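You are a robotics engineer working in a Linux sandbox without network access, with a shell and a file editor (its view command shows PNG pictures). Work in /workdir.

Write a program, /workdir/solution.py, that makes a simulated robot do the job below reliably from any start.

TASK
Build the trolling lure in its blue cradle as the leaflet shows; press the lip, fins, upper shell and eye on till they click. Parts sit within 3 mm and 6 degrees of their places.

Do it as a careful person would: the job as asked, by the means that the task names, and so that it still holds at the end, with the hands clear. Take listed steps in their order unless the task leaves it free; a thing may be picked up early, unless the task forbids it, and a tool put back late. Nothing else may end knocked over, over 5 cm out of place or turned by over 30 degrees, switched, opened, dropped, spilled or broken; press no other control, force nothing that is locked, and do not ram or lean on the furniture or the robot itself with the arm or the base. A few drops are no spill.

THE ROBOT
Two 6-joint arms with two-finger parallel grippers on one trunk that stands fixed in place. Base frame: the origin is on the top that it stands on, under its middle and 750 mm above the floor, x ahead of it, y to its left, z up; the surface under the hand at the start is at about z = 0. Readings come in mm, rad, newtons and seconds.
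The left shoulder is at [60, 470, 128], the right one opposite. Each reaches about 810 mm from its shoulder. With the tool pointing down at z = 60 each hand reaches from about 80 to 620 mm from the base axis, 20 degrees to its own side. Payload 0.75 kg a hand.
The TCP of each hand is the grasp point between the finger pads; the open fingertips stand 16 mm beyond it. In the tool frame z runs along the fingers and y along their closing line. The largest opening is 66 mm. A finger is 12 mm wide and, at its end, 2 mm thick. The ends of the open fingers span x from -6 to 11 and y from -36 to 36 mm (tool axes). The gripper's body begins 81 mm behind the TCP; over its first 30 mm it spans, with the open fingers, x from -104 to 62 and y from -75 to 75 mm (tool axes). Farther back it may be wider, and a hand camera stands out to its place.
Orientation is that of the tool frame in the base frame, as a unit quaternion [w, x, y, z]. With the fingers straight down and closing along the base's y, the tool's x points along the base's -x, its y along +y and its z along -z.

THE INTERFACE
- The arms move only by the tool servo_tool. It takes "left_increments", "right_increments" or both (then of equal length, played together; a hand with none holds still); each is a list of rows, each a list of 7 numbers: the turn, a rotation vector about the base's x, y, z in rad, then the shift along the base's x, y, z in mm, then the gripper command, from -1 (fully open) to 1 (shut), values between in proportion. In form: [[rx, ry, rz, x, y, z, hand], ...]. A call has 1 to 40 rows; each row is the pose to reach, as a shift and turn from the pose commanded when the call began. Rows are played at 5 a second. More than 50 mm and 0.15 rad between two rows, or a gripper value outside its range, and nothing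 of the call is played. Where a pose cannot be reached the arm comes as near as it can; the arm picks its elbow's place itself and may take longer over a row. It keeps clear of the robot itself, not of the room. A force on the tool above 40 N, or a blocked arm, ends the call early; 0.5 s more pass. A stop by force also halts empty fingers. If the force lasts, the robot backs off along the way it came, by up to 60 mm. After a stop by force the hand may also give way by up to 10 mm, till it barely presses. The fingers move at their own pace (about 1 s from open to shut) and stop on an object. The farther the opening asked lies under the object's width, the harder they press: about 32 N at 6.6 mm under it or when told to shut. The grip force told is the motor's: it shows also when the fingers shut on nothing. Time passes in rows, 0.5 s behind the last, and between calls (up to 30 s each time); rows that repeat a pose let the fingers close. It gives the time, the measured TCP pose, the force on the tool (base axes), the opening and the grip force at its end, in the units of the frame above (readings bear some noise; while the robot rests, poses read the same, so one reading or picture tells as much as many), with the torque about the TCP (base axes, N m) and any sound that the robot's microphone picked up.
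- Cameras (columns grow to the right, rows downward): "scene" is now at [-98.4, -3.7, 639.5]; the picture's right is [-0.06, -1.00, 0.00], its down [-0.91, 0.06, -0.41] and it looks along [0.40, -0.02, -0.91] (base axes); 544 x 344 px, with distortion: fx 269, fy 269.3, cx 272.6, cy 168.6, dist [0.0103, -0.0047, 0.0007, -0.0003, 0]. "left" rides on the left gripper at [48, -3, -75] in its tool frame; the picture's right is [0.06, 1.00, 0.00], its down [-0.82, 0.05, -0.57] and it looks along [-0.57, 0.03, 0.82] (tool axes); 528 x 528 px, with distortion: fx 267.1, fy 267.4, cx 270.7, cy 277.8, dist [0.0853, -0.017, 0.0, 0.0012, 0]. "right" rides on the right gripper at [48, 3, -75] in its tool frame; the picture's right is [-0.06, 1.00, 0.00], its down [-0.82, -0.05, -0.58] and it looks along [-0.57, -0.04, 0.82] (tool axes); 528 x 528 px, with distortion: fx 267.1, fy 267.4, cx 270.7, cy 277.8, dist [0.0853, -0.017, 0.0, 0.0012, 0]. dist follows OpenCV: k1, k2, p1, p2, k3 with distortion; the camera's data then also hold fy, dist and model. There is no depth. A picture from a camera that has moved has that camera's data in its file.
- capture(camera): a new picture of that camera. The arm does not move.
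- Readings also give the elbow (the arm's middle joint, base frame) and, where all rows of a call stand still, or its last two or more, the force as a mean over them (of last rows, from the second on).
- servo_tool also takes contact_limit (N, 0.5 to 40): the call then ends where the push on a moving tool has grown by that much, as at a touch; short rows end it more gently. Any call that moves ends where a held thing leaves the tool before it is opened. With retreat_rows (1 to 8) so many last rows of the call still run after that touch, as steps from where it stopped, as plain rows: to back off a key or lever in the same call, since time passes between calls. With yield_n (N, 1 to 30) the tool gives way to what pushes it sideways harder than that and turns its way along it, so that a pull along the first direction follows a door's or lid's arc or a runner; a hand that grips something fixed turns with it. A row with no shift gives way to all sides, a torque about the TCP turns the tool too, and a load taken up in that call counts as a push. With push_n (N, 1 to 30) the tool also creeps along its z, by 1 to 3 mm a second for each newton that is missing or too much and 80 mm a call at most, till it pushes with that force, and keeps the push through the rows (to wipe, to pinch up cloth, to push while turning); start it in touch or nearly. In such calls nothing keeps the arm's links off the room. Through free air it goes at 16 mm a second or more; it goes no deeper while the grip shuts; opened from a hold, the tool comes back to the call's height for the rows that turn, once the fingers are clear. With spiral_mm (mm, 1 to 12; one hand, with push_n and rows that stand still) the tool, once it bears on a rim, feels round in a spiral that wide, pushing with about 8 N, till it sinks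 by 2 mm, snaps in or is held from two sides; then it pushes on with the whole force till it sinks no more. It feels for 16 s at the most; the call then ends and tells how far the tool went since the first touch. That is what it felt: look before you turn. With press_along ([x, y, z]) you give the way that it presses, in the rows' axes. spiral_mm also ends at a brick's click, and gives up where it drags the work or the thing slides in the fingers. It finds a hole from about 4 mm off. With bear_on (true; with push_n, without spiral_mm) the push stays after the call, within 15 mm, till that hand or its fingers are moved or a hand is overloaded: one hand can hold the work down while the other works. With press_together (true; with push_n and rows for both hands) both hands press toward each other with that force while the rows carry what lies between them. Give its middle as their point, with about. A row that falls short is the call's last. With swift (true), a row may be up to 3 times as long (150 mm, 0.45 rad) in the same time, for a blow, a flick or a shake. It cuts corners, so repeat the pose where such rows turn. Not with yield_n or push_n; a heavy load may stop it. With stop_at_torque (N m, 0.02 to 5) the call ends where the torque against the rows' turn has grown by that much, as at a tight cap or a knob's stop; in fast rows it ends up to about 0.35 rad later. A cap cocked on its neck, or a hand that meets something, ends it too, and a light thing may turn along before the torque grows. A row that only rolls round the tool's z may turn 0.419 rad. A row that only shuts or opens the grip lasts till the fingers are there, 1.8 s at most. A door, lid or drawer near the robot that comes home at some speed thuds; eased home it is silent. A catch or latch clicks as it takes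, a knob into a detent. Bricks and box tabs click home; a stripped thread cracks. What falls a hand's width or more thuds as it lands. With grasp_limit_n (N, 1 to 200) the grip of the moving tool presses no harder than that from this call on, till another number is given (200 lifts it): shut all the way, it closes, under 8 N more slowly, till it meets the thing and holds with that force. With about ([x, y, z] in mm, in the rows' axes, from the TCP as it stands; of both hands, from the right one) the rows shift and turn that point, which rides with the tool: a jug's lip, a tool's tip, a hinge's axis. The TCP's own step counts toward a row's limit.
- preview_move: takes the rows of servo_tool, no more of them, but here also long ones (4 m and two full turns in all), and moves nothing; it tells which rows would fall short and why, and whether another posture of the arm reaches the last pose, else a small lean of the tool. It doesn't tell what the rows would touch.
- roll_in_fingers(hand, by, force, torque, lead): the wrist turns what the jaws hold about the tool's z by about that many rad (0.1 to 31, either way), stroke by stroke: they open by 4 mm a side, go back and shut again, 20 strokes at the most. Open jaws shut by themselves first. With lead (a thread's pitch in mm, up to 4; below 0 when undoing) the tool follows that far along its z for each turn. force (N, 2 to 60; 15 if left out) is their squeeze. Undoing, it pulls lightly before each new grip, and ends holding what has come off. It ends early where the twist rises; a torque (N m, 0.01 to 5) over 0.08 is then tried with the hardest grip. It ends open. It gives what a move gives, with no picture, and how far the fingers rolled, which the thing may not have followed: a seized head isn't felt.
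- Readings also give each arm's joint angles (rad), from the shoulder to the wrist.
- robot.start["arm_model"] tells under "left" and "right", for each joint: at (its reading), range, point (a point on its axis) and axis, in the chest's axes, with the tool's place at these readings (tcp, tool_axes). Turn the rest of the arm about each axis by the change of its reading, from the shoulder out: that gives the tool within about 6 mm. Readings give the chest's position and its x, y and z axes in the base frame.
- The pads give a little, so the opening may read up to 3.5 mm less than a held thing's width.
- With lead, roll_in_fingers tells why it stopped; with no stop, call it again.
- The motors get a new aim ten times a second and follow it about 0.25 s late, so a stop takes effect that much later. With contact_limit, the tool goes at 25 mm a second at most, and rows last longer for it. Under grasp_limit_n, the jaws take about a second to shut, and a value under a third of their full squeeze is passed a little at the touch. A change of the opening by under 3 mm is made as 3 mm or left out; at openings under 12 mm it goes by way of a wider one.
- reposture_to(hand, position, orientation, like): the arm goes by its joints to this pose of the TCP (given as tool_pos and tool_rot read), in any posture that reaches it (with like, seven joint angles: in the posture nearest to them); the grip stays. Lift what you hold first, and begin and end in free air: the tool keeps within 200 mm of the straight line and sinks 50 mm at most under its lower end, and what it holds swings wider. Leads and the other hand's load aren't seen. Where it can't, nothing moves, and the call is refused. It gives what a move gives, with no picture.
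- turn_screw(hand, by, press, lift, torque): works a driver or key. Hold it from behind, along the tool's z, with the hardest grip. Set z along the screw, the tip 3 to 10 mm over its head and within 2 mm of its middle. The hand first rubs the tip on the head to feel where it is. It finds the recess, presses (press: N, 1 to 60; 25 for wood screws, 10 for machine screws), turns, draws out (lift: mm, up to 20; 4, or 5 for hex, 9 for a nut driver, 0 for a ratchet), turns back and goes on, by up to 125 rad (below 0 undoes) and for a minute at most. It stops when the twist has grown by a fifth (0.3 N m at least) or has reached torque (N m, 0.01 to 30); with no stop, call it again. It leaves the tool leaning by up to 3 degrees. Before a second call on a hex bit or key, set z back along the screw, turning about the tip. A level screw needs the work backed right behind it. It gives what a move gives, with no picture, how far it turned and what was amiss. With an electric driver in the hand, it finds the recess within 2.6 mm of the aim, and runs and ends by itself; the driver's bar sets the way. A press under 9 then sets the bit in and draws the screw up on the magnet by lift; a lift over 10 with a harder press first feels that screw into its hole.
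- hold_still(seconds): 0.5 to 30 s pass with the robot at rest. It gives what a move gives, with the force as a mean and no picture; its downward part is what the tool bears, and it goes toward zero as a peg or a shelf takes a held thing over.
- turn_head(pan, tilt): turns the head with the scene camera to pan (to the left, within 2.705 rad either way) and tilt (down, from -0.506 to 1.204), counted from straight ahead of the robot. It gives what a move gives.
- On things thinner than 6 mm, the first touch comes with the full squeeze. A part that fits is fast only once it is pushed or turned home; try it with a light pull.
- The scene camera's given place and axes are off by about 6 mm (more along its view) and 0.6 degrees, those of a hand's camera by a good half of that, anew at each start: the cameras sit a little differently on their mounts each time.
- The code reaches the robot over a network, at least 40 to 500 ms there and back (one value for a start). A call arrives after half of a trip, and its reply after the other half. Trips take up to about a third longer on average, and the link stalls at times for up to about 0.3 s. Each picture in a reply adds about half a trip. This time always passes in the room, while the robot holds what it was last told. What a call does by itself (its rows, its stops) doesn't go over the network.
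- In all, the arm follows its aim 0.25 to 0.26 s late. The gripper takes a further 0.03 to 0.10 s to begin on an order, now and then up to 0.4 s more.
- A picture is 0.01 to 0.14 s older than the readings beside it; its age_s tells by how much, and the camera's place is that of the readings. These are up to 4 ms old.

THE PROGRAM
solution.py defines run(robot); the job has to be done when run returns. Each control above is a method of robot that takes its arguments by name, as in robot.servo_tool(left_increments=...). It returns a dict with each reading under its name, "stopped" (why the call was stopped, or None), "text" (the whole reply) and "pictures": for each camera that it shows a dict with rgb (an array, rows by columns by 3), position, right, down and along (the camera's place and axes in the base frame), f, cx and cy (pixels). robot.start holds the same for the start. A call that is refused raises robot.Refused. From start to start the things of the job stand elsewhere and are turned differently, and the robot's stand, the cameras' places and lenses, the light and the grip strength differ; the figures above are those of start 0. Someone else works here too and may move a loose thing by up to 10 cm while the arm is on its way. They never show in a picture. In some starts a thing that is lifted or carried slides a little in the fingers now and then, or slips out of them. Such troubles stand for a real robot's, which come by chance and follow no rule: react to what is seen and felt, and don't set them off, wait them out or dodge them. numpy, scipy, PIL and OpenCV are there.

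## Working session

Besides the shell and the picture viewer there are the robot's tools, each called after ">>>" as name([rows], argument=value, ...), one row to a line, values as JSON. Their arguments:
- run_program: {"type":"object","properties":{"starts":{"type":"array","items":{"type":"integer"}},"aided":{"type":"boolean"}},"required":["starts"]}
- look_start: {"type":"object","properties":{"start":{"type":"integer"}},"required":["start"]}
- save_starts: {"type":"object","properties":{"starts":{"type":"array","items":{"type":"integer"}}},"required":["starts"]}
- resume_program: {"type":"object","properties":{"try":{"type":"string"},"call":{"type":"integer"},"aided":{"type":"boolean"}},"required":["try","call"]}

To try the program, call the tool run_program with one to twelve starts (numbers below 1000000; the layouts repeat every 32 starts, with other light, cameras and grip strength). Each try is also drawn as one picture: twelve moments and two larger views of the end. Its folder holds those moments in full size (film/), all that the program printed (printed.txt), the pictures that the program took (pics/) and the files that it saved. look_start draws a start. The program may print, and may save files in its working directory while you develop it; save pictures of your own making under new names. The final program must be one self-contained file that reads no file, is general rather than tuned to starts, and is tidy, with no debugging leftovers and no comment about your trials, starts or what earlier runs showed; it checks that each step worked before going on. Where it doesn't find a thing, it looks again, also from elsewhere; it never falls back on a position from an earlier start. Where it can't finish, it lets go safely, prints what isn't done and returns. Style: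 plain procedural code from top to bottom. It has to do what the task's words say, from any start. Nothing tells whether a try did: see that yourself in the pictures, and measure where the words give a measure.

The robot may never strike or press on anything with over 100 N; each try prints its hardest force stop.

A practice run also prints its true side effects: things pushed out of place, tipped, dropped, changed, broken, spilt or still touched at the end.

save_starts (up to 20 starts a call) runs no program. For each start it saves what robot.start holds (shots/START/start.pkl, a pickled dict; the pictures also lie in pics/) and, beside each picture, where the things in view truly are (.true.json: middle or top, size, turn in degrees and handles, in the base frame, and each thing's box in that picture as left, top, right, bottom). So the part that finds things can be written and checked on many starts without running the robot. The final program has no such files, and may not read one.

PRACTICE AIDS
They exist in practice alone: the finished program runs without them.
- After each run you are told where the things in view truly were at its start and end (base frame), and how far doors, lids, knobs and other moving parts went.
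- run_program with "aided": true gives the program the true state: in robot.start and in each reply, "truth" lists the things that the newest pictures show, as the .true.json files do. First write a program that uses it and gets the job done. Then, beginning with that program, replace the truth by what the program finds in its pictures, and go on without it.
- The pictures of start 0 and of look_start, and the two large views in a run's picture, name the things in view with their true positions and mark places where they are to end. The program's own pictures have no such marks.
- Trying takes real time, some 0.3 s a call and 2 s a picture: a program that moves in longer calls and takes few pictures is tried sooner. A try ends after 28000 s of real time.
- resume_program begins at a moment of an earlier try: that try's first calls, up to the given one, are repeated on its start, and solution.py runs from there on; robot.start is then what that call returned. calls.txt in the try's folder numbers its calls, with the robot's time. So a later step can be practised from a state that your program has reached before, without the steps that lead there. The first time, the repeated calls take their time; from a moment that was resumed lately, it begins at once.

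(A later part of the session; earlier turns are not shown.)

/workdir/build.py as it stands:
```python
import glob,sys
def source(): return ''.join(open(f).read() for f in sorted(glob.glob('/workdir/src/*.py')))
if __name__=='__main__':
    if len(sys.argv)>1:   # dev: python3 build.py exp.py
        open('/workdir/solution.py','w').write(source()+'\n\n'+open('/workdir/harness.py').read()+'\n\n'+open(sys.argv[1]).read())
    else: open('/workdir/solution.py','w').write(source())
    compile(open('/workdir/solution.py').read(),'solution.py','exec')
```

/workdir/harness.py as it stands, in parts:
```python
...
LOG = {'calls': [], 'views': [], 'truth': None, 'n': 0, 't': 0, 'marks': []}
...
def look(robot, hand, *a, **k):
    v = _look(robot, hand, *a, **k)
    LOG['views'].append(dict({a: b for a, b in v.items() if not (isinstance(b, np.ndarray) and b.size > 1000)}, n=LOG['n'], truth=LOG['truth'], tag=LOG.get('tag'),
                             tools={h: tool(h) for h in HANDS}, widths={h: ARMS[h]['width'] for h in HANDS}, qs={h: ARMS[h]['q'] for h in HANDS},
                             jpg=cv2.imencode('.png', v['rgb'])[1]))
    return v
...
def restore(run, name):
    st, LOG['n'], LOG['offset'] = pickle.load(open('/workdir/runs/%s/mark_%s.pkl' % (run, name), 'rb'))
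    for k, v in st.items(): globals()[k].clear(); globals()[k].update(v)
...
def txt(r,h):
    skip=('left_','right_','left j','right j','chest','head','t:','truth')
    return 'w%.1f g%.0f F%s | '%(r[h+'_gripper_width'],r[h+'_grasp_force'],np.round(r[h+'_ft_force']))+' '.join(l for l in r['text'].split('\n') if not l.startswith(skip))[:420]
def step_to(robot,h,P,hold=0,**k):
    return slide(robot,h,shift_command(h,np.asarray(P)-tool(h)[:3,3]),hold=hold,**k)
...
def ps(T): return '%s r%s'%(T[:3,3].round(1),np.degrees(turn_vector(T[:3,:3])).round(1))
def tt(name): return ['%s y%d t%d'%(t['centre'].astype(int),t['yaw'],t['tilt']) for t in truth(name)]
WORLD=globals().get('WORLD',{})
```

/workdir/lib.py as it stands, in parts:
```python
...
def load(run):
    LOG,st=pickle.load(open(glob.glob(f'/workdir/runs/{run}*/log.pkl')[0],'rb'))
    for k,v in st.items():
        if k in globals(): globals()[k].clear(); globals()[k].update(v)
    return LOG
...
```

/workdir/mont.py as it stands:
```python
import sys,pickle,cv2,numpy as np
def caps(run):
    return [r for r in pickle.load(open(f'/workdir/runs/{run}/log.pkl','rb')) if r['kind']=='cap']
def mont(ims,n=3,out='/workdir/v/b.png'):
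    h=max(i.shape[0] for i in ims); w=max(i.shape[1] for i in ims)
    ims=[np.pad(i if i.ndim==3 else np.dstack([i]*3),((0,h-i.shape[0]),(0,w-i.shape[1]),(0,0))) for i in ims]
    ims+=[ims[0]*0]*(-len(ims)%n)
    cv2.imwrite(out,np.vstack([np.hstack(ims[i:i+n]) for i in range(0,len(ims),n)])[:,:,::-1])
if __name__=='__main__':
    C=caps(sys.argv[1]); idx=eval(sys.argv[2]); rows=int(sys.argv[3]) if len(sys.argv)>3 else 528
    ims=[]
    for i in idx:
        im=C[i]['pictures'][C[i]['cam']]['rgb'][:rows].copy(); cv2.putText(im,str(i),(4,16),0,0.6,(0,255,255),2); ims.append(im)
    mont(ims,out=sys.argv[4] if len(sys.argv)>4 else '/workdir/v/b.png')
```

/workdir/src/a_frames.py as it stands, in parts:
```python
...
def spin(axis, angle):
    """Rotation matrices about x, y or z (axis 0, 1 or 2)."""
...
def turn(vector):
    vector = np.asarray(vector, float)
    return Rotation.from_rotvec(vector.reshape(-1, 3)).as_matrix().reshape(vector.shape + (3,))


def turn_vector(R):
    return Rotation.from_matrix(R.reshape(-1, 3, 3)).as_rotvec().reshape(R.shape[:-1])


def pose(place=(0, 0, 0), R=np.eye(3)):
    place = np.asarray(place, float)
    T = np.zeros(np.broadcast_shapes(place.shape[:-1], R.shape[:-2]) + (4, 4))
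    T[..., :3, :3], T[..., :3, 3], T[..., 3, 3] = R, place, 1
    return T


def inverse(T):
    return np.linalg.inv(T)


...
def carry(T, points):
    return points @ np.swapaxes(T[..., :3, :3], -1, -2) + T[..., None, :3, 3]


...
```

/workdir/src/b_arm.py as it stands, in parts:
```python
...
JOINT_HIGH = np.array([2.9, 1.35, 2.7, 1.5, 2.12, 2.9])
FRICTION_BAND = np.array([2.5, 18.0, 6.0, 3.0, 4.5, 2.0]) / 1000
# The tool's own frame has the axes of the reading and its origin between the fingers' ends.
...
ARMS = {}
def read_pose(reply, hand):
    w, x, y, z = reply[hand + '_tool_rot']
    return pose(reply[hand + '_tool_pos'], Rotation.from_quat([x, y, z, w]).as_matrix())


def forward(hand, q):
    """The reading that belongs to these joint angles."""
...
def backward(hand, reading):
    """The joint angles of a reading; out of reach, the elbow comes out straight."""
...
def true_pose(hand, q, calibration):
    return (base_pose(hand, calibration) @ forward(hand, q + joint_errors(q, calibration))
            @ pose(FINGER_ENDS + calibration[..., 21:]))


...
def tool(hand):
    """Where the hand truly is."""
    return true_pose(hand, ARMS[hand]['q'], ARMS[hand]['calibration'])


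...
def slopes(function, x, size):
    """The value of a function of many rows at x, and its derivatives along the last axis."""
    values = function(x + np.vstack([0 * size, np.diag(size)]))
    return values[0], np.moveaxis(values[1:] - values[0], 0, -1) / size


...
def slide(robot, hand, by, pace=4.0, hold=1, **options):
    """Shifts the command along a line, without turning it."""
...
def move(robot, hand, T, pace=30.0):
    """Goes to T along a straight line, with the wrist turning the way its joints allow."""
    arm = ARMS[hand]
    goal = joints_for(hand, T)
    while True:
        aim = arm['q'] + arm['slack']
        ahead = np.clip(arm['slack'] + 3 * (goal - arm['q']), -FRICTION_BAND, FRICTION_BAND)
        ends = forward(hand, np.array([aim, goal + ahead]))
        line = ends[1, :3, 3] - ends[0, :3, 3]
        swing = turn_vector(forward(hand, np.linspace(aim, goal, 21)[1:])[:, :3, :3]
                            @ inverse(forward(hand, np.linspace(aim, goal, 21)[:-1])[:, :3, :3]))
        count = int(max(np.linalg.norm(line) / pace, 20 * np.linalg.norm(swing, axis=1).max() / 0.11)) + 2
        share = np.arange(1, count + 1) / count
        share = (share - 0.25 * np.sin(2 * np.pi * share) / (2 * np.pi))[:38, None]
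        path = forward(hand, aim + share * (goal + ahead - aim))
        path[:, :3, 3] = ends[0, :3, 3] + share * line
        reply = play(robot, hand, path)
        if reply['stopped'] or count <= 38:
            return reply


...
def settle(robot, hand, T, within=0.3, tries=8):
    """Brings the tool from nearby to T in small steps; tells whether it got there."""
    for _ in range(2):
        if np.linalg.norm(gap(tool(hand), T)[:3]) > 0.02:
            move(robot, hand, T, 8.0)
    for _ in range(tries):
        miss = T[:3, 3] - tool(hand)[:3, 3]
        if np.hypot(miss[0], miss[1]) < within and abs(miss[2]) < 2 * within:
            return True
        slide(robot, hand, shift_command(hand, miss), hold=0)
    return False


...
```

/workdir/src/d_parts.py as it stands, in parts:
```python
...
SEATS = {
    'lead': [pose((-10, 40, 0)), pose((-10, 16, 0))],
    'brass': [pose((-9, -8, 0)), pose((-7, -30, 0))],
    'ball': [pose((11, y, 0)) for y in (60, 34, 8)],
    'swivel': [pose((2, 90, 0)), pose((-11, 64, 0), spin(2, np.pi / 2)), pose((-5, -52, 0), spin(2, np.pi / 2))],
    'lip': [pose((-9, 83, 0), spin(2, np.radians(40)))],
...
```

View /workdir/v/b.png

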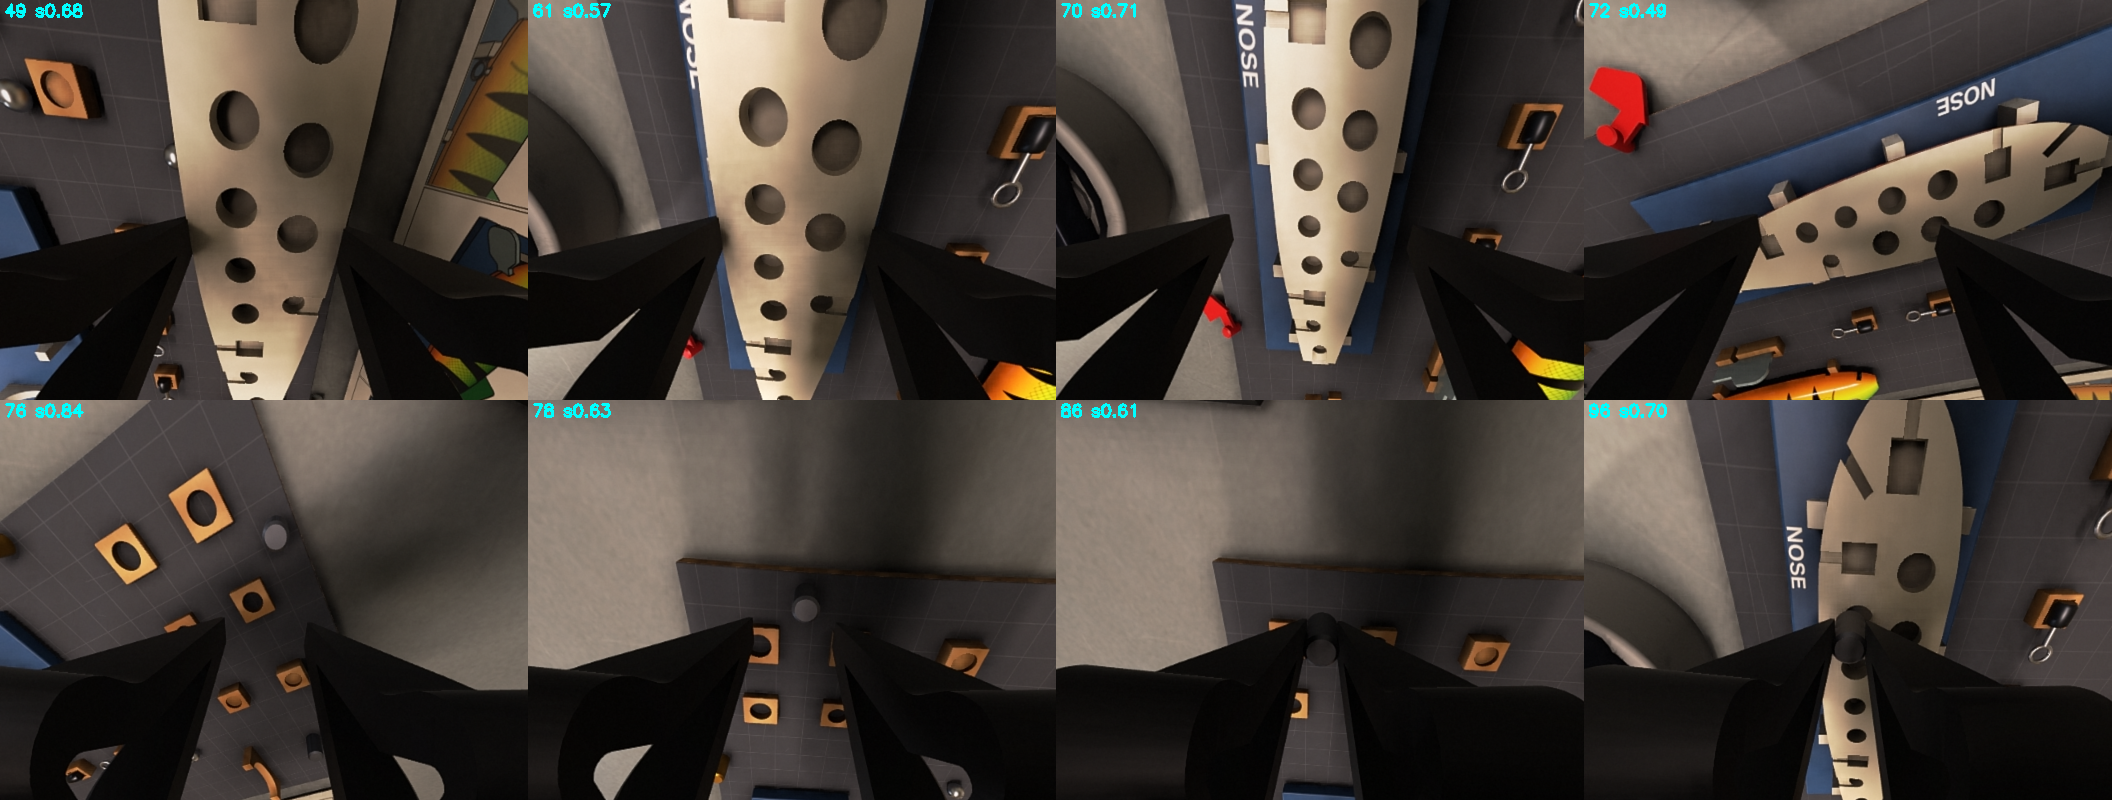

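```bash
cd /workdir && cat > t2.py <<'E'
from lib import *
def fine(h,r):
    T=read_pose(r,h); q=backward(h,T); A=ARMS[h]
    def f(q):
        U=forward(h,q); e=A['shoulder']+A['links'][0]*(spin(2,q[...,0])@spin(1,q[...,1]))[...,2]
        return np.concatenate([(U[...,:3,3]-T[:3,3])/.04,(e-r[h+'_elbow'])/.05,turn_vector(U[...,:3,:3]@T[:3,:3].T)/.001],-1)
    m,J=slopes(f,q,np.full(6,1e-5)); d=np.linalg.lstsq(J,-m,rcond=None)[0]
    return q+d,(m+J@d)
if __name__=='__main__':
  L=load(sys.argv[1]); h=sys.argv[2]; q0=None
  for n,name,k,r in L['calls']:
    if name!='servo_tool': continue
    q,res=fine(h,r)
    if h+'_increments' in k and q0 is not None and int(sys.argv[3])<=n<=int(sys.argv[4]):
        row=np.array(k[h+'_increments'][2]); C=forward(h,q0); C=pose(C[:3,3]+row[3:6],turn(row[:3])@C[:3,:3])
        print(n,'%.1f'%(r['t']-t0),'cmd',((backward(h,C)-q0)*1e3).round().astype(int),'dq',((q-q0)*1e3).round(1),row[3:6].round(1),'R' if row[:3].any() else '',res[3:].round())
    q0=q; t0=r['t']
E
python3 t2.py 014_start4 left 50 96
```

```text
50 2.1 cmd [  0 -10 -18   0  28   0] dq [ -1.2  -4.4 -23.8   1.7  31.1  -2.5] [ 0.1 -0.3  9.6]  [ 4. -1.  5.  3. -2. -0.]
51 2.9 cmd [-460  149 -195  -16   33 -458] dq [-459.4  118.2 -195.8    2.2   29.8 -464.9] [-172.2 -124.2  -13.8] R [ 0. -5.  7.  1.  1.  0.]
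52 1.5 cmd [ -1  11  37 -11 -45   6] dq [ -2.6   7.7  21.6 -11.3 -37.7   5.4] [ -2.9   1.4 -16. ] R [-3. -1.  1.  2.  5.  0.]
53 1.5 cmd [  4  -1  30   0 -29   4] dq [  0.    0.   44.1   0.4 -37.7   2.4] [ 1.3  3.1 -8.1]  [-2. -1.  1.  1.  4.  0.]
54 1.4 cmd [  2   4 -18   0  14   2] dq [ 0.3 -0.  -3.3 -0.6  7.9  0.5] [ 1.2 -2.   3.4]  [-1. -1.  2.  3.  3.  0.]
55 1.3 cmd [  2   7 -22   0  15   2] dq [ -0.5   4.4 -20.1   1.6  12.1   0.6] [ 1.4 -2.9  2.8]  [-1. -1.  1. -2.  2.  0.]
56 1.1 cmd [ 1 -3 11  0 -8  1] dq [ 4.4  0.8 -1.1  0.1 -2.8  4.3] [ 0.4  1.6 -1.8]  [-2.  0. -1. -1.  3.  0.]
57 1.3 cmd [ -5 -10   3   0   7  -5] dq [-0.1  0.   1.1 -1.6  0.3  0.4] [-2.8  1.2  4. ]  [-2. -0. -1. -1.  3.  0.]
58 1.1 cmd [-2 -3  1  0  2 -2] dq [-4.  -0.2  0.9  0.8  3.9 -4.2] [-1.2  0.4  1.2]  [-2. -2.  2.  1.  3.  0.]
59 1.3 cmd [  5  17 -13   0  -5   5] dq [ 0.1  0.  -0.1  0.9 -1.1 -0.1] [ 3.  -3.2 -4.8]  [-1. -2.  2. -0.  2.  0.]
60 1.2 cmd [ 1  1 -1  0  0  1] dq [-0.6  4.  -1.   4.8  0.2 -1.9] [ 0.5 -0.2 -0.3]  [ 2. -1.  3.  2. -3. -0.]
62 2.2 cmd [ -6   2  24   0 -26  -6] dq [ -0.    0.1   9.2  -0.2 -26.2  -1.6] [-3.2  1.5 -7.8]  [ 2. -2.  2. -0. -3. -0.]
63 1.3 cmd [ -2   3  23   0 -25  -2] dq [ -0.4  -0.1  29.8  -2.9 -28.1   0.1] [-1.2  1.7 -7.6]  [ 1. -2.  2.  1. -0. -0.]
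64 1.1 cmd [ 0  9 -8  0 -1  0] dq [-1.4  5.6  0.5  1.8 -0.9 -0.6] [ 0.3 -2.  -2. ]  [ 0.  3. -4.  1. -1. -0.]
65 1.4 cmd [ 4 11 -8  0 -2  4] dq [ 2.2 11.5 -9.9 -2.8 -0.1 -1.2] [ 2.5 -1.8 -2.8]  [-1.  0. -1. -1.  2.  0.]
66 1.2 cmd [-5 -6 14  0 -9 -5] dq [-0.   1.8 -3.  -0.1  3.4  0. ] [-2.8  1.7 -1.4]  [ 0. -8. 10.  1.  2.  0.]
67 1.4 cmd [ -1   3  11   0 -13  -1] dq [ 0.2 -2.2  3.7 -0.5 -4.8  0.4] [-0.4  0.8 -4.3]  [-3.  2. -3. -1.  4.  0.]
68 2.3 cmd [0 0 0 0 0 0] dq [ 0.1 -0.   0.3 -1.4 -1.3  0.5] [0. 0. 0.]  [-3.  2. -3. -1.  3.  0.]
69 4.4 cmd [   2  -42 -150    0  192    4] dq [  -5.4   -1.  -128.8    3.5  176.    -6.2] [ 2.  -4.8 63.6]  [ 1. -3.  5.  1. -1. -0.]
71 4.5 cmd [  -26   -53    89   -13  -103 -1244] dq [  -44.9   -31.5    37.2    37.1   -49.1 -1269.6] [-15.1  -0.8  -0.6] R [-1. -4.  5. -0.  2.  0.]
74 3.0 cmd [0 0 0 0 0 0] dq [-0.7 -0.1 -0.8 -0.9  0.9 -0.5] [0. 0. 0.]  [-4. -4.  6.  2.  7.  0.]
75 3.3 cmd [ 361 -848 1111  -29 -281  535] dq [ 380.7 -885.8 1086.7  -44.8 -242.2  560.4] [ 27.5 289.6 -11.6] R [-2. -0.  6. -0. -3.  0.]
77 3.9 cmd [-85  11 113   1 -89 969] dq [-71.3  -6.5 102.5 -18.7 -60.4 984.9] [-24.7  11.4 -31.9] R [ 2. -0. -6. -1.  3.  0.]
79 2.5 cmd [  7  40  30   0 -70   9] dq [ -3.7  36.4  28.1   3.  -74.9   2.7] [  1.6  -0.1 -15.3]  [ 0. -1. -2. -3. -2.  0.]
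80 1.5 cmd [  2  18  23   0 -41   3] dq [ -6.6  19.1  24.9  10.9 -39.8 -12.5] [-0.3  1.7 -9. ]  [-6. -2.  2.  4. -6. -0.]
81 1.4 cmd [ -7  17  14   0 -32  -6] dq [  6.2  18.9  12.9  -9.7 -34.6  12.1] [-1.4  0.  -6.7]  [ 1. -0. -4. -1. -0.  0.]
82 1.1 cmd [  5  10   7   0 -17   5] dq [  1.5   9.2   7.6  -2.3 -13.8   3.1] [ 0.8  0.5 -3.4]  [2. 2. 8. 1. 3. 0.]
83 1.4 cmd [  1  14 -13   0  -1   1] dq [-3.2 12.5 -0.1  4.6 -0.2 -6. ] [ 2.  -3.6  0.3]  [-2. -1. -2.  2. -1. -0.]
84 2.1 cmd [0 0 0 0 0 0] dq [ 0.2  0.  -0.9 -2.2 -0.2  1.7] [0. 0. 0.]  [-2. -1. -2.  1. -1. -0.]
85 3.9 cmd [   1 -118 -116    2  234   -2] dq [   1.3  -92.8 -106.9    3.1  220.1   -0.7] [ 1.4 -2.7 51.9]  [-4. -2.  2.  2. -6. -0.]
87 3.8 cmd [-298  763 -916   75  145 -331] dq [-293.4  753.5 -904.4   76.   131.3 -329.5] [  -4.1 -256.1    4.2] R [-0.  0. -0. -0.  0. -0.]
88 1.5 cmd [ -1   6  32  -5 -47   2] dq [ -1.4   4.4  16.2  -1.7 -43.1   2.9] [ -1.8   0.4 -11.4] R [-1. -1.  2. -0.  2.  0.]
89 1.5 cmd [ -1   7  20   1 -26  -3] dq [ -2.6   7.2  14.3   2.5 -17.9  -2. ] [-0.7  1.2 -8.4]  [ 0. -2.  5.  3.  1.  0.]
90 1.3 cmd [  5  -2 -17   0  19   6] dq [ 0.1  0.1  0.8 -0.2 11.9  3.4] [ 2.3 -1.4  5.6]  [ 1. -2.  5.  2. -0.  0.]
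91 1.2 cmd [ 1  4 -6  0  2  1] dq [ 0.1  0.1 -3.9 -0.2 -1.4  0.3] [ 0.6 -1.2  0. ]  [ 1. -3.  4. -0. -1. -0.]
92 1.1 cmd [ 1 -1 -3  0  3  1] dq [ 0.1  4.  -8.9 -0.8  7.2 -2.1] [ 0.4 -0.1  1.1]  [ 0. -1.  3.  2.  0.  0.]
93 1.3 cmd [  1 -13   8   0   5   2] dq [ 5.2  0.4 -1.4 -2.6  3.3  6.2] [0.1 2.9 3.6]  [-1. -5. 10.  4.  3.  0.]
94 1.2 cmd [-5 -2  2  0  0 -5] dq [-0.4  0.1  0.3  0.3  2.2  2.4] [-2.3  0.3  0.4]  [-2. -6. 10.  3.  5.  0.]
95 1.3 cmd [ -3  18 -12   0  -5  -3] dq [-4.8 -0.4  0.8  5.9 -1.5 -6.9] [-0.6 -4.2 -4.5]  [ 2. -2.  5.  3. -3.  0.]
```

```bash
cd /workdir && cat > t2.py <<'E'
from lib import *
from scipy.optimize import least_squares
def seqs(run,h):
    L=load(run); q0=None; out=[]; cur=None
    for n,name,k,r in L['calls']:
        if name!='servo_tool': continue
        q=backward(h,read_pose(r,h))
        if h+'_increments' in k and q0 is not None:
            _,cnt,row=k[h+'_increments']; row=np.array(row); C=forward(h,q0); C=pose(C[:3,3]+row[3:6],turn(row[:3])@C[:3,:3]); dc=backward(h,C)-q0
            if np.abs(dc).max()>0.3 or np.abs(r[h+'_ft_force'][2])>6: cur=[]; out.append(cur)
            elif cur is not None:
                hold=1 if row[:3].any() else cnt-int(max(1,np.ceil(np.linalg.norm(row[3:6])/4)))
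                cur.append((r['t']-t0,cnt-hold,hold,dc,q-q0,row[:3].any()))
        q0=q; t0=r['t']
    return [s for s in out if len(s)>=5]
def sim(S,j,b,tau,tc,s0,lag=.25):
    s=s0; out=[]; pend=0
    for T,n,hold,dc,dq,rot in S:
        t=np.arange(0,T,.05); c=np.clip((t+.025-(T-.5-.2*(n+hold))-lag)/(.2*n),0,1)*dc[j]*1e3; x=0
        for ci in c:
            e=s+ci-x; ce=min(max(e,-b),b); x+=.05*((e-ce)/tau+ce/tc)
        out.append(x-dq[j]*1e3); s=s+dc[j]*1e3-dq[j]*1e3
    return out
if __name__=='__main__':
 for run,h in (('013_start13','right'),('013_start12','right'),('014_start4','left')):
  SS=seqs(run,h); print(run,len(SS),sum(map(len,SS)))
  for j in (0,1,2,3,4):
    b0=FRICTION_BAND[j]*1e3
    f=lambda x:np.concatenate([sim(S,j,x[0],x[1],x[2],x[3+i]) for i,S in enumerate(SS)])
    s=least_squares(f,np.r_[b0,.3,10,[b0*np.sign(S[0][4][j])*.5 for S in SS]],bounds=(np.r_[0,.05,.5,[-60]*len(SS)],np.r_[60,3,200,[60]*len(SS)]),loss='soft_l1',max_nfev=25)
    print(j,s.x[:3],'rms',s.fun.std().round(2),'med',np.median(np.abs(s.fun)).round(2))
E
python3 t2.py
```

```text
013_start13 5 59
0 [2.98 0.06 6.18] rms 0.7 med 0.47
1 [18.48  0.27 73.99] rms 0.79 med 0.5
2 [9.31 0.1  8.88] rms 1.39 med 0.82
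3 [ 0.    0.24 20.8 ] rms 0.94 med 0.81
4 [  3.51   0.21 200.  ] rms 1.36 med 0.84
013_start12 5 56
0 [ 3.    0.08 17.75] rms 0.72 med 0.44
1 [ 16.51   0.2  104.46] rms 0.71 med 0.36
2 [9.62 0.06 7.58] rms 1.63 med 0.72
3 [ 1.98  0.4  79.42] rms 1.09 med 0.47
4 [4.53 0.09 5.23] rms 1.25 med 0.66
014_start4 4 37
0 [ 2.36  0.6  61.41] rms 1.29 med 0.64
1 [18.57  0.15 77.21] rms 2.76 med 0.88
2 [ 6.41  0.22 10.19] rms 3.62 med 1.4
3 [0.56 0.22 1.61] rms 1.12 med 0.73
4 [ 2.96  0.06 46.39] rms 3.0 med 1.27
```

```bash
cd /workdir && sed -i 's/FRICTION_BAND = np.array(\[2.5, 18.0, 6.0, 3.0, 4.5, 2.0\])/FRICTION_BAND = np.array([2.8, 18.0, 8.5, 1.5, 4.0, 1.5])/; s/shift_command(hand, miss), hold=0)/shift_command(hand, miss), hold=2)/; s/reply = play(robot, hand, path)$/reply = play(robot, hand, path, 2)/' src/b_arm.py && sed -i 's/def step_to(robot,h,P,hold=0/def step_to(robot,h,P,hold=2/' harness.py
cat > exp.py <<'E'
def experiment(robot):
    restore('014_start4','lead'); h='left'; C=WORLD['lure']
    L=pickle.load(open('/workdir/runs/014_start4/log.pkl','rb'))[0]
    r=[c for c in L['calls'] if c[0]==84][0][3]
    H=inverse(true_pose(h,backward(h,read_pose(r,h)),ARMS[h]['calibration']))@pose((-80.7,300,21)); H[1,3]=0
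    seat=C@SEATS['lead'][0]; rel=lambda:ps(inverse(seat)@tool(h)@H)
    slide(robot,h,(0,0,0))
    for off,kw in (((0,0),dict(push_n=6)),((2.0,1.0),dict(push_n=6,spiral_mm=4)),((-1,-1.5),dict(push_n=10,spiral_mm=3))):
        P=lambda z:carry(seat,np.array([[*off,z]]))[0]-(tool(h)@H)[:3,3]+tool(h)[:3,3]
        for z in (18,15,13,12.5):
            step_to(robot,h,P(z)); print(' ',z,rel())
        t=LOG['t']; r=slide(robot,h,(0,0,0),hold=9,**kw); print(off,kw,rel(),'%.1f'%(r['t']-t),txt(r,h))
        v=look(robot,h); print(tt('lead'),tt('lower'))
        ARMS[h]['slack']*=0
        slide(robot,h,C[:3,2]*22,hold=2); print('up',rel())
E
python3 build.py exp.py
```

```text
(no output)
```

>>> resume_program(try="014_start4", call=96, aided=true)

```text
start 4: the program ran to its end; ended at 247 s after 22 calls; force stops 0; side effects: lure slug2 is still touched; picture: runs/015_start4/film.png
truly, at the start (base frame, mm): lower lure shell middle [318.0, 129.0, 24.0], turned -90.0 degrees; lead ballast weight middle [300.0, 257.0, 21.0], turned 109.0 degrees; lead ballast weight middle [138.0, 299.0, 21.0], turned -150.0 degrees; brass ballast weight middle [197.0, 195.0, 20.0], turned 141.0 degrees; brass ballast weight middle [81.0, 162.0, 20.0], turned -64.0 degrees; rattle ball middle [270.0, 148.0, 16.0], turned -160.0 degrees; rattle ball middle [371.0, -59.0, 6.0], turned -145.0 degrees; hook swivel middle [240.0, 88.0, 23.0], turned -90.0 degrees; hook swivel middle [240.0, 26.0, 23.0], turned -90.0 degrees; hook swivel middle [240.0, -36.0, 23.0], turned -90.0 degrees; diving lip middle [246.0, -133.0, 31.0], turned -130.0 degrees; tail fin middle [137.0, -259.0, 14.0], turned -82.0 degrees; back fin middle [237.0, -316.0, 9.0], turned -174.0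 degrees; belly fin middle [66.0, -97.0, 9.0], turned -144.0 degrees; upper lure shell middle [318.0, -140.0, 30.0], turned -90.0 degrees; lure eye middle [308.0, -289.0, 17.0], turned -43.0 degrees
truly, at the end (base frame, mm): lower lure shell middle [143.0, 4.0, 38.0], turned -89.0 degrees; lead ballast weight middle [133.0, 43.0, 55.0], turned -151.0 degrees; brass ballast weight middle [81.0, 162.0, 20.0], turned -64.0 degrees; hook swivel middle [240.0, 88.0, 23.0], turned -90.0 degrees; hook swivel middle [240.0, 26.0, 23.0], turned -90.0 degrees; hook swivel middle [240.0, -36.0, 23.0], turned -90.0 degrees; diving lip middle [246.0, -133.0, 31.0], turned -130.0 degrees; tail fin middle [137.0, -260.0, 14.0], turned -82.0 degrees; back fin middle [237.0, -317.0, 9.0], turned -174.0 degrees; belly fin middle [66.0, -97.0, 9.0], turned -143.0 degrees; upper lure shell middle [318.0, -140.0, 30.0], turned -90.0 degrees; lure eye middle [308.0, -289.0, 17.0], turned -43.0 degrees; lure cradle middle [146.0, 3.0, 26.0], turned -90.0 degrees; lure work board middle [218.0, 0.0, 15.0], turned -90.0 degrees; leaflet middle [490.0, 41.0, 133.0], turned -89.0 degrees; paint box middle [299.0, -690.0, 8.0], turned -175.0 degrees
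  18 [ 0.  -0.6 18.4] r[ 0.7  0.  -0.3]
  15 [-0.4  0.1 15.1] r[ 0.7 -0.  -0.3]
  13 [-0.2 -1.  13.9] r[ 0.3 -0.  -0.4]
  12.5 [-0.6  0.1 12.1] r[ 0.3 -0.  -0.3]
(0, 0) {'push_n': 6} [-0.3 -1.  11.7] r[ 0.  -0.  -0.4] 3.0 w11.5 g33 F[ 0. -2.  6.] | 
['[ 82 257  21] y109 t0', '[-86  40  55] y-151 t2'] ['[-71   2  36] y-90 t4']
up [ 0.1  3.6 20.2] r[ 1.9  0.2 -0.4]
  18 [ 2.9  3.1 16. ] r[ 1.1  0.1 -0.5]
  15 [ 2.7  2.7 13.5] r[ 0.7  0.  -0.4]
  13 [ 1.6  2.4 11.7] r[ 0.5 -0.1 -0.4]
  12.5 [ 2.   1.4 11.1] r[ 0.3 -0.1 -0.4]
(2.0, 1.0) {'push_n': 6, 'spiral_mm': 4} [2.  2.2 0.4] r[-0.7 -0.6 -0.2] 18.9 w11.5 g33 F[1. 0. 2.] | the left tool went since the first touch: [-0.5, 2.4, -0.3]
['[ 82 257  21] y109 t0', '[-83  43  44] y-150 t3'] ['[-72   2  35] y-90 t1']
up [0.8 4.5 9. ] r[ 1.1  0.  -0.3]
  18 [-0.2  1.7 18.4] r[ 1.3 -0.  -0.4]
  15 [-0.1  0.6 16.4] r[ 0.8 -0.2 -0.1]
  13 [ 1.  -1.3 11.6] r[ 0.2 -0.5  0.1]
  12.5 [ 1.3 -1.2 10.7] r[ 0.3 -0.6  0.1]
  [116] stopped: stopped in row 10 (left hand): it sank and bears again, or is held from two sides; the commanded pose is now the measured one
(-1, -1.5) {'push_n': 10, 'spiral_mm': 3} [ 2.  -1.1  0.1] r[-0.8 -0.7 -0. ] 5.7 w11.5 g33 F[0. 1. 2.] | the left tool went since the first touch: [1.3, 0.6, -9.9] stopped in row 10 (left hand): it sank and bears again, or is held from two sides; the commanded pose is now the measured one
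['[ 82 257  21] y109 t0', '[-83  41  45] y-151 t9'] ['[-72   2  35] y-90 t1']
up [ 0.8  1.7 11.2] r[ 0.8 -0.6 -0.1]
calls 118 pics 3 sim t 247 real 92 cpu 1
```

```bash
cd /workdir; ls; wc -l src/*.py harness.py lib.py exp.py build.py
```

```text
EL.pkl
EL2.pkl
EL3.pkl
V.pkl
__pycache__
an1.py
an2.py
an3.py
an4.py
an5.py
an6.py
an7.py
ba.py
ba2.py
ba3.py
ba4.py
build.py
dev.py
exp.py
geo.py
grid.pkl
harness.py
lib.py
mont.py
old
pics
plot.py
runs
shots
solution.py
src
start0
t1.py
t2.py
t3.py
v
   85 src/a_frames.py
  210 src/b_arm.py
  249 src/c_sight.py
  141 src/d_parts.py
   84 harness.py
   39 lib.py
   15 exp.py
    7 build.py
  830 total
```

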